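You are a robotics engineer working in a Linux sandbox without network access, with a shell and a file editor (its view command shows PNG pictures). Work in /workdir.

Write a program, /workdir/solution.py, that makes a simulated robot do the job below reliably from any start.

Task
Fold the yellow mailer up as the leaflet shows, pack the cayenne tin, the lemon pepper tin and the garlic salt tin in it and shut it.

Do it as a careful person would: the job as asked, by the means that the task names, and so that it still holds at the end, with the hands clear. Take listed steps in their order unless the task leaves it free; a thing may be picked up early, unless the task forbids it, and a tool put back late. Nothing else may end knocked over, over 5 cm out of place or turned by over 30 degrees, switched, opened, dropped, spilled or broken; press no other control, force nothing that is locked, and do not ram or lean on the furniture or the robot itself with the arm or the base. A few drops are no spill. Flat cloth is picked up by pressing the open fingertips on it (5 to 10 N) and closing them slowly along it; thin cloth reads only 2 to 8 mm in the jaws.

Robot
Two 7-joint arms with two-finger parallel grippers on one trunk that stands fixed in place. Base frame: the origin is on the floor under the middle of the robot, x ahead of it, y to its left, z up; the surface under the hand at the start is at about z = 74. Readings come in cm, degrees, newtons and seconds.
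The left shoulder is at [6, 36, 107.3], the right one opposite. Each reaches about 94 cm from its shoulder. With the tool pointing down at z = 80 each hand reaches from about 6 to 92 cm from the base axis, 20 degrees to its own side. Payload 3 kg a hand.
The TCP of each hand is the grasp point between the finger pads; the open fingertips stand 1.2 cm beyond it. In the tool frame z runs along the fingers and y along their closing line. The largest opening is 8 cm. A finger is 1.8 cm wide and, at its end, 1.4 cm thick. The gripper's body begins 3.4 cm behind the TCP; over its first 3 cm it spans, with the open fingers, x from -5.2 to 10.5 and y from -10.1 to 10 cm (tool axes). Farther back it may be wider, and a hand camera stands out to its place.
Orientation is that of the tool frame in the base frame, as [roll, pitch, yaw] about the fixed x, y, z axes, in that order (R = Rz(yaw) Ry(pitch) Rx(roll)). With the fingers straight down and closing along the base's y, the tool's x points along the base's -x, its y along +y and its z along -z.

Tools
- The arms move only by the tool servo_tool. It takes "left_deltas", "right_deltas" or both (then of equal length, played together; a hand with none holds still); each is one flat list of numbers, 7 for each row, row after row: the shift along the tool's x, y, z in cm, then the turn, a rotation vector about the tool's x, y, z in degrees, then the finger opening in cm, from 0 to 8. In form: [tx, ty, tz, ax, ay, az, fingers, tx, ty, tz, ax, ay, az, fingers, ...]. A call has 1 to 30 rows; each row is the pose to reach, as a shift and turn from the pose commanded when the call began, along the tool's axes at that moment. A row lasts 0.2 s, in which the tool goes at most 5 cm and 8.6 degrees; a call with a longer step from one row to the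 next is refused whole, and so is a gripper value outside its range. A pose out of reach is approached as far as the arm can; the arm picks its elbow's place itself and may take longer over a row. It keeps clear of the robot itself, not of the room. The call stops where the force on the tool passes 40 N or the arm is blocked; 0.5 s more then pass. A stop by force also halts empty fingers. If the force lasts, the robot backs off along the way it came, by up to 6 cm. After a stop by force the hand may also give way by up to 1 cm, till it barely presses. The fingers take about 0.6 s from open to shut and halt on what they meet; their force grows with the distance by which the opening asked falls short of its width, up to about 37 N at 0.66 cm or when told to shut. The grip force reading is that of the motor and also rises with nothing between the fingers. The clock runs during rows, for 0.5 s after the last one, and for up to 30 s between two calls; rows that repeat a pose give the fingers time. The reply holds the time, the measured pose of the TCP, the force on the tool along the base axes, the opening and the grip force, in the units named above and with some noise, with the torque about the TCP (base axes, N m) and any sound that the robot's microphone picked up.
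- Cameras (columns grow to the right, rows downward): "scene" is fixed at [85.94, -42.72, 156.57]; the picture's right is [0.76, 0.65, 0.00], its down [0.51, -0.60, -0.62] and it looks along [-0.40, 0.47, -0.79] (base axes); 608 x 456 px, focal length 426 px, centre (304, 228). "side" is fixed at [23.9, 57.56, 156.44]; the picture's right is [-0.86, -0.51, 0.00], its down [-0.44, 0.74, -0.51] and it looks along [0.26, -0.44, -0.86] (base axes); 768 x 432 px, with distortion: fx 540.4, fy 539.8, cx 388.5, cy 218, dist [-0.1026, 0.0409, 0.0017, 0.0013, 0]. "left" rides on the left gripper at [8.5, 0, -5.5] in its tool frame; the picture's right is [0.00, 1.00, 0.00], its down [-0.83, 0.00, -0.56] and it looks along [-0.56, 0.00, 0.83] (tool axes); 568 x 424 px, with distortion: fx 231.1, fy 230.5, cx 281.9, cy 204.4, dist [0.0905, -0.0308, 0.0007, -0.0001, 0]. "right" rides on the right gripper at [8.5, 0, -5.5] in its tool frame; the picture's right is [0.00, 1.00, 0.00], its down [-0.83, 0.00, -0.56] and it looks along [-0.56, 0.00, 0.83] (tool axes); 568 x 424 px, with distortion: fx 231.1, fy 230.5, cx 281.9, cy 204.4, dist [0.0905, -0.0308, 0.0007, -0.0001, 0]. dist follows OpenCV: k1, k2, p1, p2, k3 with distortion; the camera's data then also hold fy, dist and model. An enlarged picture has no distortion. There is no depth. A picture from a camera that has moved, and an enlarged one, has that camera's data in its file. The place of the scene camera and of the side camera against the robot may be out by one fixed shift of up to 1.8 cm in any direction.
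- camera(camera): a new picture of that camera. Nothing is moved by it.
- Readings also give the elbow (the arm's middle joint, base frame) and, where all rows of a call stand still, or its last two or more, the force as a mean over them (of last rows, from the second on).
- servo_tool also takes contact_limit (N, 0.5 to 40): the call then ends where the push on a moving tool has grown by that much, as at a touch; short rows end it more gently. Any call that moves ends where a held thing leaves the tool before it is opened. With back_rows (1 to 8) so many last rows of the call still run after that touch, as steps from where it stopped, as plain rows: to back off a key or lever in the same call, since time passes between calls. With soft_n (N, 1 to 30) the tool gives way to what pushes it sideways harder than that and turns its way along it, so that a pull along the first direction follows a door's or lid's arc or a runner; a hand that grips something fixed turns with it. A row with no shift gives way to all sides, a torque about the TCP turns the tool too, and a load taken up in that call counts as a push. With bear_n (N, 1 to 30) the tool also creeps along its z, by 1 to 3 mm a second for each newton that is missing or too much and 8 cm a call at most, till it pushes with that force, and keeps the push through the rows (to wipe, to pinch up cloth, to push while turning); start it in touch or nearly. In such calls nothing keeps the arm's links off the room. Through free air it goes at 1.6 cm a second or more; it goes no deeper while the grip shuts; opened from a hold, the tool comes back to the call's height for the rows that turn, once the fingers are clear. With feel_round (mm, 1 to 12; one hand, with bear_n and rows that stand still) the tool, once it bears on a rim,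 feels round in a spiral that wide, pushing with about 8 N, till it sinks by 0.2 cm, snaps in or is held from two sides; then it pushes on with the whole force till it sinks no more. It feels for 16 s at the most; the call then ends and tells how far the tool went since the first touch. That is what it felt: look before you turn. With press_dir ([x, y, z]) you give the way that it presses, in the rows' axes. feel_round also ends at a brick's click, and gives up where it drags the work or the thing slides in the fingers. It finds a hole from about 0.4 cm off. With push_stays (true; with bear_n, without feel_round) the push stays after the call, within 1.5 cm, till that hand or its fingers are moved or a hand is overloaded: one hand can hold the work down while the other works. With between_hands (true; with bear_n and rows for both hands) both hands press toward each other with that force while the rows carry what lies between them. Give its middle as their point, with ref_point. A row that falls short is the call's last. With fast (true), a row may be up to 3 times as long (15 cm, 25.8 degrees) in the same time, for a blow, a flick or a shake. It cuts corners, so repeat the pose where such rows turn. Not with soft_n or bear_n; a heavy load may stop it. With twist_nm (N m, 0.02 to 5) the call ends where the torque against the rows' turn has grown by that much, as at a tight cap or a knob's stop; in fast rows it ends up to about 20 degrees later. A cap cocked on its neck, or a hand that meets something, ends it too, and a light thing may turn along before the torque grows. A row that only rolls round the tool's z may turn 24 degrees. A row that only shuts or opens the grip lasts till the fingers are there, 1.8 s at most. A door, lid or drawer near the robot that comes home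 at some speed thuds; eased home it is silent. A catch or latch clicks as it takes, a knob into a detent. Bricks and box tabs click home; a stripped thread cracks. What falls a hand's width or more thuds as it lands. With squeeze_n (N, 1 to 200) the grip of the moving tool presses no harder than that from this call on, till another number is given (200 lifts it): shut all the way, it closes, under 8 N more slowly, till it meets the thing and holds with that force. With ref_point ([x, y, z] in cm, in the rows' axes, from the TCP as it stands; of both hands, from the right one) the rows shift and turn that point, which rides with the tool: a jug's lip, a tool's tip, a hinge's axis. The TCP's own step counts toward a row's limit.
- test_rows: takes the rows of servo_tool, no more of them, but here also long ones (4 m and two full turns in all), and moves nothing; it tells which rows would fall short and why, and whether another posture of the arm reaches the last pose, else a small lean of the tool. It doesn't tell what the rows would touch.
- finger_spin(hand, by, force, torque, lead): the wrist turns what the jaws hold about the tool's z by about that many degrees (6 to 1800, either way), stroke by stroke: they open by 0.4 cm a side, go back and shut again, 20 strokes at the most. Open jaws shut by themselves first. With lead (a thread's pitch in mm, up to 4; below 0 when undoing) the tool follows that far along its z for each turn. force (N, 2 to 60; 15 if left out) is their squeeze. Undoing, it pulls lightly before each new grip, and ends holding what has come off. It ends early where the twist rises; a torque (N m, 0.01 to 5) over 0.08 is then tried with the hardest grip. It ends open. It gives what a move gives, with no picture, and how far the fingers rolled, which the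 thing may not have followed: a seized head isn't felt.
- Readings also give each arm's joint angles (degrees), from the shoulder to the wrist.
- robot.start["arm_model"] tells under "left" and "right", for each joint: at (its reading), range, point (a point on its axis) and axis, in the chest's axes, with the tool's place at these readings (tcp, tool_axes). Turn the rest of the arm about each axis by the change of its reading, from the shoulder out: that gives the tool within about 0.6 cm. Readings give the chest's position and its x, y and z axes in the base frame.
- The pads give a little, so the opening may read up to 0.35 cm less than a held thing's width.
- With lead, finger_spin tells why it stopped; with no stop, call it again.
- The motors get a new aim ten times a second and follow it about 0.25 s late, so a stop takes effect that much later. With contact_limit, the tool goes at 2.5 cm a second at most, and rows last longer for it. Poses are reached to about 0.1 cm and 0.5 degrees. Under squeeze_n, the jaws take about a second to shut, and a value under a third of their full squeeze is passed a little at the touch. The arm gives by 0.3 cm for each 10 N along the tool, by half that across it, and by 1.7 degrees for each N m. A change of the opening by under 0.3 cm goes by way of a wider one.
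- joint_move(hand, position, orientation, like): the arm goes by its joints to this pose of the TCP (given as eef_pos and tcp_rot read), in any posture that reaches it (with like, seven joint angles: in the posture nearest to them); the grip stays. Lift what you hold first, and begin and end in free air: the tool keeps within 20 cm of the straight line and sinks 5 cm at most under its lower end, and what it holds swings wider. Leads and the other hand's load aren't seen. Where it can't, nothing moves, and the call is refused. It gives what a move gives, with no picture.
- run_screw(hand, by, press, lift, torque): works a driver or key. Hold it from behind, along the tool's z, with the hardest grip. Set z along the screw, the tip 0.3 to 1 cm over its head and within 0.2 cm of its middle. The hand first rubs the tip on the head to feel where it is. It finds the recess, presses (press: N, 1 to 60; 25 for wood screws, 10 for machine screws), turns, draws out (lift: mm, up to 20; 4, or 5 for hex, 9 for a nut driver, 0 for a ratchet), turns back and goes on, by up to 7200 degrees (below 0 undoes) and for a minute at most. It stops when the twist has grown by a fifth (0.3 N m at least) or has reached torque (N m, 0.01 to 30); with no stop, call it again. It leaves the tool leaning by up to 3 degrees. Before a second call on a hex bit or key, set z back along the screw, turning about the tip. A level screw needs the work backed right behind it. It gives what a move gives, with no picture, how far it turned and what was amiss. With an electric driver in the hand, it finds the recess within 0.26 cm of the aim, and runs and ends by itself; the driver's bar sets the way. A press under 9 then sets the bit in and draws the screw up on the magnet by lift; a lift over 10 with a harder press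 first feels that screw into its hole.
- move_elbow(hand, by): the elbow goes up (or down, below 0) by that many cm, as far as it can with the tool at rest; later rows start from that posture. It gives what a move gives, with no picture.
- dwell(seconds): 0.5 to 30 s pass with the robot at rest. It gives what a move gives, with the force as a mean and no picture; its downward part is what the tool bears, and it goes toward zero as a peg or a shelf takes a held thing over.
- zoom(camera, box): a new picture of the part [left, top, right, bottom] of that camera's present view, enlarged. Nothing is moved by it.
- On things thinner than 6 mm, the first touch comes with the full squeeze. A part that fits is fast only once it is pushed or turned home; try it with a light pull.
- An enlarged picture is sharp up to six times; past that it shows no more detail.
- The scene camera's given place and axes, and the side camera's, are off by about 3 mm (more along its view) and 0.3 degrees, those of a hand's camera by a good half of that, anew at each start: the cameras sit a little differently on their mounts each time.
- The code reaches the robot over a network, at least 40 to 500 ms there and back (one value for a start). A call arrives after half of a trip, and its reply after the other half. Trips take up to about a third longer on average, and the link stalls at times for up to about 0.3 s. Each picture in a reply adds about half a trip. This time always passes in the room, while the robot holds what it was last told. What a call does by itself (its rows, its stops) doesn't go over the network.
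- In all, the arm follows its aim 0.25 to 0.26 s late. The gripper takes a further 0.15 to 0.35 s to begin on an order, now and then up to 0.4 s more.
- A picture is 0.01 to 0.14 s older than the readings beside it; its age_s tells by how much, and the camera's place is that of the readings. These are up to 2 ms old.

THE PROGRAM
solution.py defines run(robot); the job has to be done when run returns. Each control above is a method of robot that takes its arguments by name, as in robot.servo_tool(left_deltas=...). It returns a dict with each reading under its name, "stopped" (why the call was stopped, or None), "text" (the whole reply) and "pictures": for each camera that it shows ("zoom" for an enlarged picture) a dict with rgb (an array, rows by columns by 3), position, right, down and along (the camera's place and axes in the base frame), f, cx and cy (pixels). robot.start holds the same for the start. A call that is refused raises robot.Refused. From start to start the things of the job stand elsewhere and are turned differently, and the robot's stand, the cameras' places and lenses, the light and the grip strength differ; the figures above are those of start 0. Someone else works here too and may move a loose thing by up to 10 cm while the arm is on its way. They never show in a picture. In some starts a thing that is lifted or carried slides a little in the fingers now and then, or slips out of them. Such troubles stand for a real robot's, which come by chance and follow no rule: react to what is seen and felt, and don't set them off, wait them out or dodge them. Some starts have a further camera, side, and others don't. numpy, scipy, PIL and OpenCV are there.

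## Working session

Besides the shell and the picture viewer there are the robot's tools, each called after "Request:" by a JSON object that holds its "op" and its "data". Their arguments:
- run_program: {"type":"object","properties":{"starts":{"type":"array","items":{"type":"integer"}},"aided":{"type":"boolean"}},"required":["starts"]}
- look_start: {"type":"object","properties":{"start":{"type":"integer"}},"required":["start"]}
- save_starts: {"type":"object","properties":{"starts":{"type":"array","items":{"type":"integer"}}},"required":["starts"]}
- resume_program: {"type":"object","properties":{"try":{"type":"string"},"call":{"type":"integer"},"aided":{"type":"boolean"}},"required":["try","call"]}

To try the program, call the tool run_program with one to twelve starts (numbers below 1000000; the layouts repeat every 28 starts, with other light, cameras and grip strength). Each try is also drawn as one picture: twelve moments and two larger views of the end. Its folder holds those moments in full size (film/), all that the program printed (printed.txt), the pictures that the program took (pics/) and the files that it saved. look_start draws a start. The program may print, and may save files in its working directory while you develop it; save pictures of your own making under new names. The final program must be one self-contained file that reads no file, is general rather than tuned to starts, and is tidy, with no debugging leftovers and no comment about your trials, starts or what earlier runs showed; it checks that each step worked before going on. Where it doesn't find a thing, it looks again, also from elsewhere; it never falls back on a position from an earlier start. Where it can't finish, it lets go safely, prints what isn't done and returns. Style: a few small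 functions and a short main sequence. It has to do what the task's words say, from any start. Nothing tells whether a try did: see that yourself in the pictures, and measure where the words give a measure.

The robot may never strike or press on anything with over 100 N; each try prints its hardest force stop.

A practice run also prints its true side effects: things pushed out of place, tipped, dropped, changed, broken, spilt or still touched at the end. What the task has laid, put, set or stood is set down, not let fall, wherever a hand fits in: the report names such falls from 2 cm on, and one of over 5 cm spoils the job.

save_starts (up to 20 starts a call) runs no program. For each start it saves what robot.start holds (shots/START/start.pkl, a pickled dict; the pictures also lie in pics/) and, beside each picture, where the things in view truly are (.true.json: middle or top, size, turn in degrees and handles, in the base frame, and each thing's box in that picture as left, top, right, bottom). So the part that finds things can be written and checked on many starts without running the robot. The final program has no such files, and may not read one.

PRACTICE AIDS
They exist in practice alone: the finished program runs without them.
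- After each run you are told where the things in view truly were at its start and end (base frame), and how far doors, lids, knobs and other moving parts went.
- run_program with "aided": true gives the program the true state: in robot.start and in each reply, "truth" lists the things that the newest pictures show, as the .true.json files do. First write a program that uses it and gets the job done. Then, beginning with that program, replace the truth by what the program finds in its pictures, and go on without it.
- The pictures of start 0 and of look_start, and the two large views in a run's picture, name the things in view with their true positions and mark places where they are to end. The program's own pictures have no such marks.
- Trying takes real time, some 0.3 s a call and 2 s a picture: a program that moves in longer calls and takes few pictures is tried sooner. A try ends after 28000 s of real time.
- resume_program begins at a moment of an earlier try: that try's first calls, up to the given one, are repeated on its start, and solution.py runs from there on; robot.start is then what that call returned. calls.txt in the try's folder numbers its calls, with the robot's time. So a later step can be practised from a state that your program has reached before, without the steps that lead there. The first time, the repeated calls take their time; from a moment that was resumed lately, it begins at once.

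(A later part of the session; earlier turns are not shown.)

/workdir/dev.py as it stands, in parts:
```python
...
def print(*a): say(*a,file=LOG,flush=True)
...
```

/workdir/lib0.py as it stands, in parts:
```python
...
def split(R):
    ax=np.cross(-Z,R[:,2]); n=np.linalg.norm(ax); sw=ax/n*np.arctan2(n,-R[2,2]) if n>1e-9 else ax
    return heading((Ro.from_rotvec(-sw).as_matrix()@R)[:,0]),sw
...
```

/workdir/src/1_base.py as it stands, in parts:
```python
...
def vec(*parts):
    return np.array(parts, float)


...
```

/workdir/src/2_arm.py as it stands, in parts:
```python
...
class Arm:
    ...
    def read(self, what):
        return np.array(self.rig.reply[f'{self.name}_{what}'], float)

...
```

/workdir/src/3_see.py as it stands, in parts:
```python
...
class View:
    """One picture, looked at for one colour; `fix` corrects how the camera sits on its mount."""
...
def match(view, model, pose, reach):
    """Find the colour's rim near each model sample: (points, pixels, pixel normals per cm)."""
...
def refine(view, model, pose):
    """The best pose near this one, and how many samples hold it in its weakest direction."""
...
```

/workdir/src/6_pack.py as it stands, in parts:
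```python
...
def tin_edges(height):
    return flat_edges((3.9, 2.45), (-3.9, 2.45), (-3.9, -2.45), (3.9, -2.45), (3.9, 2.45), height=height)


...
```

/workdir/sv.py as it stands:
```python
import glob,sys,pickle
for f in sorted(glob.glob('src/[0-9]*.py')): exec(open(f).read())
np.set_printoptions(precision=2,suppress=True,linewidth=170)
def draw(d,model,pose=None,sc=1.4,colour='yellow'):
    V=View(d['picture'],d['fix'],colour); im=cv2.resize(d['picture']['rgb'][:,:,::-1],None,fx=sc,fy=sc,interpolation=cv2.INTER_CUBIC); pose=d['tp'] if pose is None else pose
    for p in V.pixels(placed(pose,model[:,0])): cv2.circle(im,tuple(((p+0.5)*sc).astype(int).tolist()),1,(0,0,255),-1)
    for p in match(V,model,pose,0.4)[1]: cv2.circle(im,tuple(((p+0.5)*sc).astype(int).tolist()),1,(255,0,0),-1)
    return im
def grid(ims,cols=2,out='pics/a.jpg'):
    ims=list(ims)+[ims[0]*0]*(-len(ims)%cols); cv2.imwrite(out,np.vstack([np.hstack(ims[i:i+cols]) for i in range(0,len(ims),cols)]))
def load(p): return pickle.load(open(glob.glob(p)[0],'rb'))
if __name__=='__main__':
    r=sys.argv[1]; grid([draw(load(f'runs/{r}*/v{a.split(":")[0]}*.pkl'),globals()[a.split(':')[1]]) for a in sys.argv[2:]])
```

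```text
truly, at the end (base frame, cm): yellow mailer middle [50.7, 19.7, 74.2], turned -74.0 degrees; cayenne tin middle [80.7, -22.1, 75.6], turned 90.0 degrees; yellow mailer inside top [51.1, 19.8, 74.3], turned -74.0 degrees; lemon pepper tin middle [72.2, -21.7, 75.6], turned 85.0 degrees; garlic salt tin middle [63.7, -21.2, 75.6], turned 91.0 degrees; yellow mailer right front ear middle [46.4, 6.2, 74.2], turned to -0.0 degrees (shut 90.0, open 0.0); yellow mailer left back ear middle [55.1, 33.2, 74.2], turned to 0.0 degrees (shut 90.0, open 0.0); yellow mailer left wall top middle [46.2, 35.1, 74.2], turned to -0.0 degrees (shut 90.0, open 0.0); yellow mailer right wall top middle [55.2, 4.2, 74.2], turned to -0.0 degrees (shut 90.0, open 0.0); yellow mailer left inner wall middle [45.3, 38.2, 74.2], turned to 0.0 degrees (shut 90.0, open 0.0); yellow mailer right inner wall middle [56.1, 1.2, 74.2], turned to -0.0 degrees (shut 90.0, open 0.0); yellow mailer left outer wall middle [47.1, 32.0, 74.2], turned to 0.0 degrees (shut 90.0, open 0.0); yellow mailer right outer wall middle [54.3, 7.4, 74.2], turned to 0.1 degrees (shut 90.0, open 0.0); yellow mailer left lid wing middle [63.1, 34.6, 74.2], turned to 0.0 degrees (shut 90.0, open 0.0); yellow mailer left front ear middle [39.8, 28.7, 74.2], turned to 0.0 degrees (shut 90.0, open 0.0); yellow mailer right back ear middle [61.6, 10.6, 74.2], turned to 0.1 degrees (shut 90.0, open 0.0)
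truly, parts that move: yellow mailer front wall turns from 90 (shut) to 0 (open) degrees: 0 at the start, 0 to 0 on the way, -0 at the end; yellow mailer left outer wall turns from 90 (shut) to 0 (open) degrees: -0 at the start, -0 to -0 on the way, 0 at the end; yellow mailer left front ear turns from 90 (shut) to 0 (open) degrees: -0 at the start, -0 to -0 on the way, 0 at the end; yellow mailer back wall turns from 90 (shut) to 0 (open) degrees: -0 at the start, -0 to -0 on the way, 0 at the end; yellow mailer left wall top turns from 90 (shut) to 0 (open) degrees: -0 at the start, -0 to -0 on the way, -0 at the end; yellow mailer left back ear turns from 90 (shut) to 0 (open) degrees: 0 at the start, 0 to 0 on the way, 0 at the end; yellow mailer right front ear turns from 90 (shut) to 0 (open) degrees: -0 at the start, -0 to -0 on the way, -0 at the end; yellow mailer right outer wall turns from 90 (shut) to 0 (open) degrees: -0 at the start, -0 to 0.1 on the way, 0.1 at the end
HALT 22 a move was stopped: stopped in row 5 (right hand): the force on the tool passed its limit at 40 N (the readings are from after the stop); the commanded pose is now the measured one
elbow (-35.65, 'overlook') raised None

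start 41: the program ran to its end; ended at 20 s after 10 calls; force stops 1, the hardest at 40 N; side effects: fry mailer left front ear is still touched; fry mailer right dust is still touched; fry mailer left side is still touched; picture: runs/089_start41/film.png
truly, at the start (base frame, cm): yellow mailer middle [61.4, 17.6, 74.1], turned 72.0 degrees; cayenne tin middle [48.3, -11.9, 75.6], turned -169.0 degrees; yellow mailer inside top [61.0, 17.7, 74.3], turned 72.0 degrees; lemon pepper tin middle [49.6, -20.3, 75.6], turned -174.0 degrees; garlic salt tin middle [50.8, -28.7, 75.6], turned -168.0 degrees; yellow mailer back wall middle [53.7, 20.1, 74.1], turned to -0.0 degrees (shut 90.0, open 0.0); small teal board middle [49.6, -20.3, 74.4], turned -172.0 degrees; yellow mailer left back ear middle [50.2, 8.9, 74.1], turned to 0.0 degrees (shut 90.0, open 0.0); yellow mailer front wall middle [69.1, 15.1, 74.1], turned to 0.0 degrees (shut 90.0, open 0.0); yellow mailer left outer wall middle [57.4, 5.4, 74.1], turned to -0.0 degrees (shut 90.0, open 0.0); yellow mailer lid middle [46.1, 22.5, 74.1], turned to -0.0 degrees (shut 90.0, open 0.0); yellow mailer right back ear middle [57.4, 31.2, 74.1], turned to 0.0 degrees (shut 90.0, open 0.0); yellow mailer right outer wall middle [65.3, 29.8, 74.1], turned to -0.0 degrees (shut 90.0, open 0.0); yellow mailer left wall top middle [56.4, 2.3, 74.1], turned to -0.0 degrees (shut 90.0, open 0.0); yellow mailer left front ear middle [65.3, 4.0, 74.1], turned to -0.0 degrees (shut 90.0, open 0.0); yellow mailer left lid wing middle [42.8, 12.2, 74.1], turned to 0.0 degrees (shut 90.0, open 0.0)
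truly, at the end (base frame, cm): yellow mailer middle [53.7, 23.0, 74.2], turned 49.0 degrees; cayenne tin middle [48.3, -11.9, 75.6], turned -169.0 degrees; yellow mailer inside top [53.4, 23.2, 74.3], turned 49.0 degrees; lemon pepper tin middle [49.6, -20.3, 75.6], turned -174.0 degrees; garlic salt tin middle [50.8, -28.7, 75.6], turned -168.0 degrees; yellow mailer left front ear middle [52.1, 8.9, 74.2], turned to 0.0 degrees (shut 90.0, open 0.0); yellow mailer right lid wing middle [48.6, 41.7, 74.1], turned to 0.0 degrees (shut 90.0, open 0.0); yellow mailer left wall top middle [43.2, 10.8, 74.2], turned to 0.2 degrees (shut 90.0, open 0.0); yellow mailer left outer wall middle [45.4, 13.3, 74.2], turned to -0.0 degrees (shut 90.0, open 0.0); yellow mailer left inner wall middle [41.1, 8.4, 74.2], turned to 0.0 degrees (shut 90.0, open 0.0); yellow mailer tuck flap middle [35.8, 38.4, 74.2], turned to 0.0 degrees (shut 90.0, open 0.0); yellow mailer lid middle [41.6, 33.4, 74.2], turned to -0.0 degrees (shut 90.0, open 0.0); yellow mailer right back ear middle [55.4, 37.1, 74.2], turned to 0.1 degrees (shut 90.0, open 0.0); yellow mailer left back ear middle [40.0, 19.3, 74.2], turned to 0.0 degrees (shut 90.0, open 0.0); yellow mailer front wall middle [59.8, 17.7, 74.2], turned to 0.0 degrees (shut 90.0, open 0.0); yellow mailer back wall middle [47.6, 28.3, 74.2], turned to 0.0 degrees (shut 90.0, open 0.0)
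truly, parts that move: yellow mailer back wall turns from 90 (shut) to 0 (open) degrees: -0 at the start, -0 to -0 on the way, 0 at the end; yellow mailer left back ear turns from 90 (shut) to 0 (open) degrees: 0 at the start, 0 to 0 on the way, 0 at the end; yellow mailer front wall turns from 90 (shut) to 0 (open) degrees: 0 at the start, 0 to 0 on the way, 0 at the end; yellow mailer left outer wall turns from 90 (shut) to 0 (open) degrees: -0 at the start, -0 to -0 on the way, -0 at the end; yellow mailer lid turns from 90 (shut) to 0 (open) degrees: -0 at the start, -0 to -0 on the way, -0 at the end; yellow mailer right back ear turns from 90 (shut) to 0 (open) degrees: 0 at the start, 0 to 0.1 on the way, 0.1 at the end; yellow mailer right outer wall turns from 90 (shut) to 0 (open) degrees: -0 at the start, -0 to -0 on the way, -0 at the end; yellow mailer left wall top turns from 90 (shut) to 0 (open) degrees: -0 at the start, -0 to 0.2 on the way, 0.2 at the end
HALT 8 a move was stopped: stopped in row 26 (left hand): the force on the tool passed its limit at 40 N (the readings are from after the stop); the commanded pose is now the measured one
elbow (-35.83, 'overlook') raised None

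start 47: the program ran to its end; ended at 227 s after 102 calls; force stops 1, the hardest at 42 N; side effects: fry mailer front is still touched; fry mailer left inner is still touched; fry mailer left roll is still touched; picture: runs/089_start47/film.png
truly, at the start (base frame, cm): yellow mailer middle [36.8, 10.3, 74.1], turned -103.0 degrees; cayenne tin middle [70.5, -13.0, 75.6], turned 100.0 degrees; yellow mailer inside top [37.2, 10.2, 74.3], turned -103.0 degrees; lemon pepper tin middle [62.1, -14.0, 75.6], turned 95.0 degrees; garlic salt tin middle [53.6, -15.0, 75.6], turned 101.0 degrees; yellow mailer leaflet middle [77.4, 22.7, 87.3], turned -101.0 degrees; yellow mailer left lid wing middle [54.9, 17.3, 74.1], turned to 0.0 degrees (shut 90.0, open 0.0); yellow mailer left back ear middle [47.2, 20.0, 74.1], turned to 0.0 degrees (shut 90.0, open 0.0); yellow mailer lid middle [52.5, 6.7, 74.1], turned to -0.0 degrees (shut 90.0, open 0.0); yellow mailer tuck flap middle [59.9, 5.1, 74.1], turned to -0.0 degrees (shut 90.0, open 0.0); yellow mailer left wall top middle [40.4, 26.0, 74.1], turned to -0.0 degrees (shut 90.0, open 0.0); yellow mailer left inner wall middle [41.1, 29.1, 74.1], turned to -0.0 degrees (shut 90.0, open 0.0); yellow mailer left outer wall middle [39.7, 22.8, 74.1], turned to -0.0 degrees (shut 90.0, open 0.0); yellow mailer back wall middle [44.8, 8.5, 74.1], turned to -0.0 degrees (shut 90.0, open 0.0); small teal board middle [62.1, -14.0, 74.4], turned 97.0 degrees; yellow mailer right lid wing middle [50.1, -3.9, 74.1], turned to 0.0 degrees (shut 90.0, open 0.0)
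truly, at the end (base frame, cm): yellow mailer middle [45.8, 24.1, 74.1], turned -91.0 degrees; cayenne tin middle [70.5, -13.0, 75.6], turned 100.0 degrees; yellow mailer inside top [46.2, 24.1, 74.3], turned -91.0 degrees; lemon pepper tin middle [62.1, -14.0, 75.6], turned 95.0 degrees; garlic salt tin middle [53.6, -15.0, 75.6], turned 101.0 degrees; yellow mailer left inner wall middle [45.9, 32.2, 77.9], turned to 96.4 degrees (shut 90.0, open 0.0); yellow mailer left outer wall middle [45.9, 34.0, 77.1], turned to 89.1 degrees (shut 90.0, open 0.0); yellow mailer left front ear middle [43.0, 33.7, 77.0], turned to 89.4 degrees (shut 90.0, open 0.0); yellow mailer left wall top middle [45.9, 33.7, 80.2], turned to 57.3 degrees (shut 90.0, open 0.0); yellow mailer left back ear middle [49.6, 33.6, 77.4], turned to 90.2 degrees (shut 90.0, open 0.0); yellow mailer right front ear middle [40.5, 12.4, 77.0], turned to 0.3 degrees (shut 90.0, open 0.0); yellow mailer front wall middle [40.6, 24.2, 77.1], turned to 88.9 degrees (shut 90.0, open 0.0); yellow mailer right outer wall middle [45.7, 11.3, 74.2], turned to 0.7 degrees (shut 90.0, open 0.0); yellow mailer back wall middle [51.7, 24.0, 77.0], turned to 75.5 degrees (shut 90.0, open 0.0); yellow mailer right wall top middle [45.6, 8.0, 74.2], turned to 1.2 degrees (shut 90.0, open 0.0); yellow mailer right back ear middle [51.8, 12.3, 76.8], turned to -5.7 degrees (shut 90.0, open 0.0)
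truly, parts that move: yellow mailer left lid wing turns from 90 (shut) to 0 (open) degrees: 0 at the start, -1.5 to 0.2 on the way, -1.4 at the end; yellow mailer left back ear turns from 90 (shut) to 0 (open) degrees: 0 at the start, -21 to 142.6 on the way, 90.2 at the end; yellow mailer lid turns from 90 (shut) to 0 (open) degrees: -0 at the start, -56.9 to 29.2 on the way, -28.8 at the end; yellow mailer tuck flap turns from 90 (shut) to 0 (open) degrees: -0 at the start, -0.2 to 7.5 on the way, -0.2 at the end; yellow mailer left wall top turns from 90 (shut) to 0 (open) degrees: -0 at the start, -0 to 61.9 on the way, 57.3 at the end; yellow mailer left inner wall turns from 90 (shut) to 0 (open) degrees: -0 at the start, -0 to 100.4 on the way, 96.4 at the end; yellow mailer left outer wall turns from 90 (shut) to 0 (open) degrees: -0 at the start, -0 to 90.3 on the way, 89.1 at the end; yellow mailer back wall turns from 90 (shut) to 0 (open) degrees: -0 at the start, -0 to 143.9 on the way, 75.5 at the end
HALT 100 a move was stopped: stopped in row 2 (left hand): the force on the tool passed its limit at 42 N (the readings are from after the stop); the commanded pose is now the measured one
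elbow (-35.55, 'overlook') raised 7

start 48: the program ran to its end; ended at 605 s after 280 calls; force stops 0; side effects: none; picture: runs/089_start48/film.png
truly, at the start (base frame, cm): yellow mailer middle [50.7, 22.7, 74.1], turned -105.0 degrees; cayenne tin middle [54.2, -14.0, 75.6], turned -122.0 degrees; yellow mailer inside top [51.1, 22.6, 74.3], turned -105.0 degrees; lemon pepper tin middle [61.1, -18.9, 75.6], turned -127.0 degrees; garlic salt tin middle [68.0, -23.8, 75.6], turned -121.0 degrees; yellow mailer front wall middle [42.9, 24.8, 74.1], turned to 0.0 degrees (shut 90.0, open 0.0); yellow mailer back wall middle [58.5, 20.5, 74.1], turned to -0.0 degrees (shut 90.0, open 0.0); small teal board middle [61.1, -18.9, 74.4], turned -125.0 degrees; yellow mailer left front ear middle [46.1, 36.1, 74.1], turned to -0.0 degrees (shut 90.0, open 0.0); yellow mailer left outer wall middle [54.1, 35.0, 74.1], turned to -0.0 degrees (shut 90.0, open 0.0); yellow mailer right front ear middle [39.9, 13.4, 74.1], turned to -0.0 degrees (shut 90.0, open 0.0); yellow mailer right outer wall middle [47.3, 10.3, 74.1], turned to -0.0 degrees (shut 90.0, open 0.0); yellow mailer left back ear middle [61.5, 31.9, 74.1], turned to 0.0 degrees (shut 90.0, open 0.0); yellow mailer left wall top middle [55.0, 38.2, 74.1], turned to -0.0 degrees (shut 90.0, open 0.0); yellow mailer right back ear middle [55.3, 9.2, 74.1], turned to 0.0 degrees (shut 90.0, open 0.0); yellow mailer right wall top middle [46.5, 7.2, 74.1], turned to -0.0 degrees (shut 90.0, open 0.0)
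truly, at the end (base frame, cm): yellow mailer middle [49.9, 22.1, 74.1], turned -90.0 degrees; cayenne tin middle [54.2, -14.0, 75.6], turned -122.0 degrees; yellow mailer inside top [50.3, 22.1, 74.3], turned -90.0 degrees; lemon pepper tin middle [61.1, -18.9, 75.6], turned -127.0 degrees; garlic salt tin middle [68.0, -23.8, 75.6], turned -121.0 degrees; small teal board middle [61.1, -18.9, 74.4], turned -125.0 degrees; yellow mailer left wall top middle [49.9, 31.7, 80.1], turned to 87.4 degrees (shut 90.0, open 0.0); yellow mailer left front ear middle [46.8, 31.6, 77.1], turned to 89.4 degrees (shut 90.0, open 0.0); yellow mailer left lid wing middle [57.4, 30.5, 85.2], turned to 99.9 degrees (shut 90.0, open 0.0); yellow mailer right lid wing middle [57.5, 13.8, 85.2], turned to 99.0 degrees (shut 90.0, open 0.0); yellow mailer left outer wall middle [49.8, 32.0, 77.1], turned to 89.5 degrees (shut 90.0, open 0.0); yellow mailer left inner wall middle [49.9, 31.3, 77.2], turned to 91.9 degrees (shut 90.0, open 0.0); yellow mailer left back ear middle [53.1, 31.7, 77.2], turned to 89.4 degrees (shut 90.0, open 0.0); yellow mailer right wall top middle [49.9, 12.6, 80.1], turned to 87.6 degrees (shut 90.0, open 0.0); yellow mailer right back ear middle [53.2, 12.6, 77.2], turned to 89.4 degrees (shut 90.0, open 0.0); yellow mailer right outer wall middle [49.9, 12.3, 77.1], turned to 89.5 degrees (shut 90.0, open 0.0)
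truly, parts that move: yellow mailer front wall turns from 90 (shut) to 0 (open) degrees: 0 at the start, 0 to 95.4 on the way, 86.9 at the end; yellow mailer back wall turns from 90 (shut) to 0 (open) degrees: -0 at the start, -0 to 143.3 on the way, 83.2 at the end; yellow mailer left front ear turns from 90 (shut) to 0 (open) degrees: -0 at the start, -0 to 157.8 on the way, 89.4 at the end; yellow mailer left outer wall turns from 90 (shut) to 0 (open) degrees: -0 at the start, -0.1 to 90.4 on the way, 89.5 at the end; yellow mailer right front ear turns from 90 (shut) to 0 (open) degrees: -0 at the start, -0 to 149.3 on the way, 89.4 at the end; yellow mailer right outer wall turns from 90 (shut) to 0 (open) degrees: -0 at the start, -0 to 90.4 on the way, 89.5 at the end; yellow mailer left back ear turns from 90 (shut) to 0 (open) degrees: 0 at the start, -19.4 to 142.6 on the way, 89.4 at the end; yellow mailer left wall top turns from 90 (shut) to 0 (open) degrees: -0 at the start, -0 to 90.2 on the way, 87.4 at the end
HALT 278 the cayenne tin could not be packed
elbow (-37.31, 'watch_box') raised 8

start 50: the program ran to its end; ended at 17 s after 9 calls; force stops 1, the hardest at 40 N; side effects: none; picture: runs/089_start50/film.png
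truly, at the start (base frame, cm): yellow mailer middle [45.4, 24.1, 74.1], turned -136.0 degrees; cayenne tin middle [53.7, -16.4, 75.6], turned -90.0 degrees; yellow mailer inside top [45.6, 23.8, 74.3], turned -136.0 degrees; lemon pepper tin middle [62.2, -16.9, 75.6], turned -95.0 degrees; garlic salt tin middle [70.7, -17.3, 75.6], turned -89.0 degrees; yellow mailer left outer wall middle [54.6, 33.0, 74.1], turned to -0.0 degrees (shut 90.0, open 0.0); yellow mailer left wall top middle [56.9, 35.3, 74.1], turned to -0.0 degrees (shut 90.0, open 0.0); yellow mailer left back ear middle [59.3, 26.6, 74.1], turned to 0.0 degrees (shut 90.0, open 0.0); yellow mailer left front ear middle [48.3, 38.0, 74.1], turned to -0.0 degrees (shut 90.0, open 0.0); yellow mailer left inner wall middle [59.2, 37.5, 74.1], turned to -0.0 degrees (shut 90.0, open 0.0); yellow mailer back wall middle [51.0, 18.3, 74.1], turned to -0.0 degrees (shut 90.0, open 0.0); yellow mailer front wall middle [39.7, 29.9, 74.1], turned to 0.0 degrees (shut 90.0, open 0.0); yellow mailer left lid wing middle [64.3, 20.1, 74.1], turned to 0.0 degrees (shut 90.0, open 0.0); yellow mailer lid middle [56.5, 12.6, 74.1], turned to -0.0 degrees (shut 90.0, open 0.0); yellow mailer right outer wall middle [36.2, 15.2, 74.1], turned to -0.0 degrees (shut 90.0, open 0.0); yellow mailer right back ear middle [42.5, 10.2, 74.1], turned to 0.0 degrees (shut 90.0, open 0.0)
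truly, at the end (base frame, cm): yellow mailer middle [45.4, 24.1, 74.1], turned -136.0 degrees; cayenne tin middle [53.7, -16.4, 75.6], turned -90.0 degrees; yellow mailer inside top [45.6, 23.8, 74.3], turned -136.0 degrees; lemon pepper tin middle [62.2, -16.9, 75.6], turned -95.0 degrees; garlic salt tin middle [70.7, -17.3, 75.6], turned -89.0 degrees; yellow mailer right back ear middle [42.5, 10.2, 74.1], turned to 0.0 degrees (shut 90.0, open 0.0); yellow mailer left front ear middle [48.3, 38.0, 74.1], turned to -0.0 degrees (shut 90.0, open 0.0); yellow mailer right wall top middle [33.8, 12.9, 74.1], turned to -0.0 degrees (shut 90.0, open 0.0); yellow mailer right inner wall middle [31.5, 10.7, 74.1], turned to -0.0 degrees (shut 90.0, open 0.0); yellow mailer right outer wall middle [36.2, 15.2, 74.1], turned to -0.0 degrees (shut 90.0, open 0.0); yellow mailer left wall top middle [56.9, 35.3, 74.1], turned to -0.0 degrees (shut 90.0, open 0.0); yellow mailer left inner wall middle [59.2, 37.5, 74.1], turned to -0.0 degrees (shut 90.0, open 0.0); yellow mailer left outer wall middle [54.6, 33.0, 74.1], turned to -0.0 degrees (shut 90.0, open 0.0); yellow mailer right lid wing middle [48.7, 5.0, 74.1], turned to 0.0 degrees (shut 90.0, open 0.0); yellow mailer right front ear middle [31.4, 21.7, 74.1], turned to -0.0 degrees (shut 90.0, open 0.0); yellow mailer back wall middle [51.0, 18.3, 74.1], turned to -0.0 degrees (shut 90.0, open 0.0)
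truly, parts that move: yellow mailer left outer wall turns from 90 (shut) to 0 (open) degrees: -0 at the start, -0 to -0 on the way, -0 at the end; yellow mailer left wall top turns from 90 (shut) to 0 (open) degrees: -0 at the start, -0 to -0 on the way, -0 at the end; yellow mailer left back ear turns from 90 (shut) to 0 (open) degrees: 0 at the start, 0 to 0 on the way, 0 at the end; yellow mailer left front ear turns from 90 (shut) to 0 (open) degrees: -0 at the start, -0 to -0 on the way, -0 at the end; yellow mailer left inner wall turns from 90 (shut) to 0 (open) degrees: -0 at the start, -0 to -0 on the way, -0 at the end; yellow mailer back wall turns from 90 (shut) to 0 (open) degrees: -0 at the start, -0 to -0 on the way, -0 at the end; yellow mailer front wall turns from 90 (shut) to 0 (open) degrees: 0 at the start, 0 to 0 on the way, 0 at the end; yellow mailer left lid wing turns from 90 (shut) to 0 (open) degrees: 0 at the start, 0 to 0 on the way, 0 at the end
HALT 7 a move was stopped: stopped in row 5 (right hand): the force on the tool passed its limit at 40 N (the readings are from after the stop); the commanded pose is now the measured one
elbow (-36.37, 'overlook') raised None
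```

```bash
cd /workdir; for s in 36 28 40 41 50; do echo == $s; cut -c1-260 runs/089_start$s/log.txt | grep -v 'FAILED\|HALT' | sed 's/(the readings.*//; s/; the commanded.*//'; done; echo; tail -12 runs/089_start47/log.txt | cut -c1-220| sed 's/(the readings.*//; s/; the commanded.*//'; grep -A8 FIX runs/089_start30/log.txt | cut -c1-200; grep -h 'passed its' runs/089_start33/log.txt | cut -c1-200
```

```text
== 36
site edge 34.0 far 78.3 side 22.0 A [ 50.  22. -18.] B [ 50.  22. -90.] err [-0.08  0.14 -0.14]
[7] slide_blank:566 L[-20.25   6.91   0.09] R[11.75 -6.19  0.03] M[ 47.7  20.  -79.5]  stopped in row 8 (right hand): the force on the tool passed its limit at 40 N 
== 28
site edge 25.0 far 68.2 side 22.0 A [ 42.17  22.   -18.  ] B [ 49.17  22.   -90.  ] err [0.06 0.06 0.01]
[8] slide_blank:566 L[-16.46   7.16   0.11] R[16.44 -7.13  0.04] g1.42 M[  40.9   18.7 -117.7]  stopped in row 3 (right hand): the force on the tool passed its limit at 40 N 
== 40
site edge 38.0 far 83.4 side 22.0 A [ 50.  22. -18.] B [ 50.  22. -90.] err [-0.09  0.02 -0.06]
[7] slide_blank:566 L[-22.58  -1.41   0.31] F[ 1.7 -0.4  4.3] R[11.57 -4.09  0.35] F[0.4 0.9 4.1] M[ 50.7  19.7 -73.7]  stopped in row 17 (left hand): the force on the tool changed by as much as was asked
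[8] slide_blank t=18   
[15] slide_blank:566 L[-16.47   7.     0.09] R[16.47 -6.94  0.05]  stopped in row 2 (right hand): the force on the tool changed by as much as was asked
[16] slide_blank t=33   
[22] slide_blank:565 L[-16.67   7.28   0.15] R[16.71 -7.49  0.04]  stopped in row 5 (right hand): the force on the tool passed its limit at 40 N 
== 41
site edge 34.0 far 77.0 side 22.0 A [ 50.  22. -18.] B [ 50.  22. -90.] err [-0.03  0.05  0.05]
[8] slide_blank:566 L[21.52 24.33  0.09] F[9.3 2.6 0. ] g1.06 R[-14.6    8.67   0.2 ] F[-8.1 -3.9  0. ] M[53.7 22.8 49.5]  stopped in row 26 (left hand): the force on the tool passed its limit at 40 N 
== 50
site edge 25.0 far 73.2 side 22.0 A [ 47.2  22.  -18. ] B [ 50.  22. -90.] err [-0.19 -0.44 -0.1 ]
[7] slide_blank:565 L[-16.76  -7.75   0.34] R[16.86  7.74  0.03] M[  45.4   24.1 -135.9]  stopped in row 5 (right hand): the force on the tool passed its limit at 40 N 

[57] fold_front_wall lookr moved 0.30 err [-0.02 -0.05  0.19] 
[59] fold_front_wall lookr moved 0.05 err [ 0.01 -0.05  0.29] 
[72] fold_front_wall t=149  bw=70 fw=88 
[76] bring lookl moved 0.12 err [ 0.04  0.05 -0.12] 
[82] fold_ears t=177  lbe=75 lfe=80 
[85] stand_back_wall t=185   
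[92] raise_side t=200  bw=75 lbe=80 lfe=87 liw=6 low=62 lwt=7 
[96] roll_hem t=212  lbe=89 liw=92 low=88 lwt=56 
[99] latch_hem:882 L[-8.6  -0.81  1.91] F[-0.8  1.2  2.7] g2.92 M[ 45.7  24.1 -90.7] lfe=89 liw=100 stopped in row 24 (left hand): the held thing left the tool
[100] latch_hem:882 L[-8.5  -0.7   1.91] F[-0.3 -0.5  5.6] liw=96 stopped in row 2 (left hand): the force on the tool passed its limit at 42 N 
[100] latch_hem FAILED a move was stopped: stopped in row 2 (left hand): the force on the tool passed its limit at 42 N 
HALT a move was stopped: stopped in row 2 (left hand): the force on the tool passed its limit at 42 N 
FIX [0.2854026032767943, -0.04007793923147781, 0.3255133538254782, 0.2539470948335405, -0.050903198610209276, 0.003596625830393649] [-0.12212616434940228, -0.045363286367950395, 0.1099492027076645, 0.
[198] spot_tin t=460 [ 67.5 -24.   36. ]  c[46.2 17.2  1.6]/125/0 l[39.1 12.6  1.6]/120/0 g[31.9  8.   1.6]/126/0
[200] watch_box lookl moved 0.04 err [ 0.15  0.06 -0.36] 
[203] pick_tin t=468 False  
[208] spot_tin t=476 [ 67.5 -24.   34. ]  
[210] watch_box lookl moved 0.02 err [ 0.15  0.04 -0.35] 
[213] pick_tin t=482 False  
[218] spot_tin t=489 [ 67.5 -24.   38. ]  
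[220] watch_box lookl moved 0.05 err [ 0.18  0.05 -0.39] 
[46] curl_lid:718 L[-0.   23.9  10.53] M[ 39.8  22.2 -19.6] l=8 stopped in row 2 (right hand): the force on the tool passed its limit at 40 N (the readings are from after the stop); the commanded pose
```

```bash
cd /workdir; for s in 30 33 35 48; do echo == $s; grep -A12 'raise_side' runs/089_start$s/log.txt | grep -i 'hem\|raise' | cut -c1-150 | sed 's/stopped in.*held thing.*/LEFT/'; done; ls runs/089_start30/ | grep pick | head -3
cat > tt.py <<'E'
exec(open('sv.py').read().split("if __name__")[0])
ims=[]
for s in (30,33,35,48):
    d=load(sorted(glob.glob(f'runs/089_start{s}/v*pick*'))[0]); t=[x for x in d['truth'] if x['name']=='cayenne tin'][0]; tp=vec(*t['centre'][:2],t['yaw'])
    V=View(d['picture'],d['fix'],'red',d['hidden']); print(t['centre'],t['size'],refine(V,tin_edges(2.4),tp),len(match(V,tin_edges(2.4),tp,.5)[0]))
    ims.append(draw(d,tin_edges(2.4),tp,1.1,'red'))
grid(ims)
E
python3 tt.py
```

```text
== 30
[92] raise_side t=204  lbe=81 lfe=87 liw=6 low=63 lwt=7 
[96] roll_hem:867 L[-8.55 -1.03  2.8 ] M[ 50.1  24.1 -89.8] bw=76 lbe=93 liw=85 low=90 lwt=62 LEFT
[97] roll_hem t=218   
[107] latch_hem:886 L[-9.6  -1.12  1.56] d[-0.11 -0.05  0.79] F[-7.1 -3.1 26.2] g0.94 bw=83 lbe=90 liw=92 lwt=88 heard: click
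[110] latch_hem t=272   
[139] raise_side t=335  rbe=83 rfe=86 riw=7 row=61 rwt=8 
[145] roll_hem t=349  rbe=89 rfe=89 riw=58 row=90 rwt=92 
[151] latch_hem:886 R[ 9.56 -1.06  1.55] d[ 0.06 -0.11  0.77] F[ 4.  -6.9 25.5] g0.91 M[ 50.1  29.1 -90. ] riw=90 heard: click
[154] latch_hem t=371  rlwg=68 
== 33
[92] raise_side t=201  lbe=81 lfe=87 liw=6 low=64 lwt=7 
[96] roll_hem t=214  bw=75 lbe=92 liw=90 low=90 lwt=57 
[107] latch_hem:886 L[-9.61 -1.07  1.56] d[-0.06 -0.02  0.64] F[-3.8 -1.1 21.2] g0.96 M[ 46.7  23.9 -90.2] bw=83 lbe=90 lwt=89 heard: click
[110] latch_hem t=276   
[139] raise_side t=339  rbe=83 rfe=86 riw=7 row=59 rwt=10 
[145] roll_hem t=355  rbe=89 rfe=89 riw=59 row=89 rwt=91 
[151] latch_hem:886 R[ 9.49 -1.12  1.55] d[ 0.05 -0.11  0.74] F[ 3.4 -7.3 24.6] g0.95 M[ 46.5  29.2 -89.7] riw=90 heard: click
[154] latch_hem t=377  rlwg=68 
== 35
[101] raise_side t=249  lbe=80 lfe=87 liw=6 low=62 lwt=7 
[105] roll_hem t=262  bw=74 lbe=92 liw=90 low=90 lwt=57 
[115] latch_hem:884 L[-9.05 -1.07  2.27] F[-0.7  1.4 -2.1] g1.8 M[ 50.1  24.1 -90. ] bw=83 lbe=90 lwt=79 LEFT
[118] latch_hem:886 L[-9.53 -0.85  1.56] d[-0.05 -0.05  0.65] F[-3.2 -3.3 21.6] g0.95 lwt=90 heard: click
[121] latch_hem t=336   
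[150] raise_side t=401  rbe=84 rfe=87 riw=6 row=62 rwt=7 
[156] roll_hem t=416  rbe=90 rfe=90 riw=56 row=90 rwt=91 
[159] latch_hem:883 R[ 8.8  -1.2   1.62] M[ 50.1  29.1 -90. ] riw=65 LEFT
[163] latch_hem:886 R[ 9.43 -0.85  1.56] d[ 0.15 -0.08  0.74] F[10.1 -5.2 24.5] g0.97 riw=91 heard: click
[166] latch_hem t=440  rlwg=69 
== 48
[91] raise_side t=216  lbe=80 lfe=87 liw=7 low=62 lwt=7 
[95] roll_hem t=229  bw=74 lbe=94 lfe=90 liw=89 low=90 lwt=58 
[107] latch_hem:886 L[-9.57 -1.13  1.58] d[-0.01 -0.04  0.78] F[-0.7 -2.7 26. ] g0.95 M[ 50.1  24.  -90.3] bw=83 lbe=89 liw=92 lwt=89 heard: click
[110] latch_hem t=302   
[139] raise_side t=366  rbe=84 rfe=86 riw=7 row=62 rwt=8 
[146] roll_hem t=382  rbe=89 rfe=89 riw=55 row=90 rwt=92 
[149] latch_hem:883 R[ 8.65 -1.16  1.6 ] M[ 50.   29.1 -90. ] riw=64 LEFT
[153] latch_hem:886 R[ 9.45 -0.76  1.55] d[ 0.07 -0.06  0.71] F[ 4.5 -3.6 23.6] g0.95 riw=90 heard: click
[156] latch_hem t=406  rlwg=68 
v203_pick_tin.pkl
v213_pick_tin.pkl
v223_pick_tin.pkl
[67.7, -23.8, 75.6] [7.8, 4.9, 1.6] (array([ 67.67, -23.88,  36.51]), np.float64(1.9806047849548962)) 48
[39.0, -8.6, 75.6] [7.8, 4.9, 1.6] (array([  39.13,   -8.59, -139.22]), np.float64(1.4811677615497345)) 48
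[73.3, -22.4, 75.6] [7.8, 4.9, 1.6] (array([ 73.33, -22.38,  60.96]), np.float64(1.7895134777991955)) 48
[54.2, -14.0, 75.6] [7.8, 4.9, 1.6] (array([  54.26,  -13.89, -122.57]), np.float64(2.222697765776269)) 48
```

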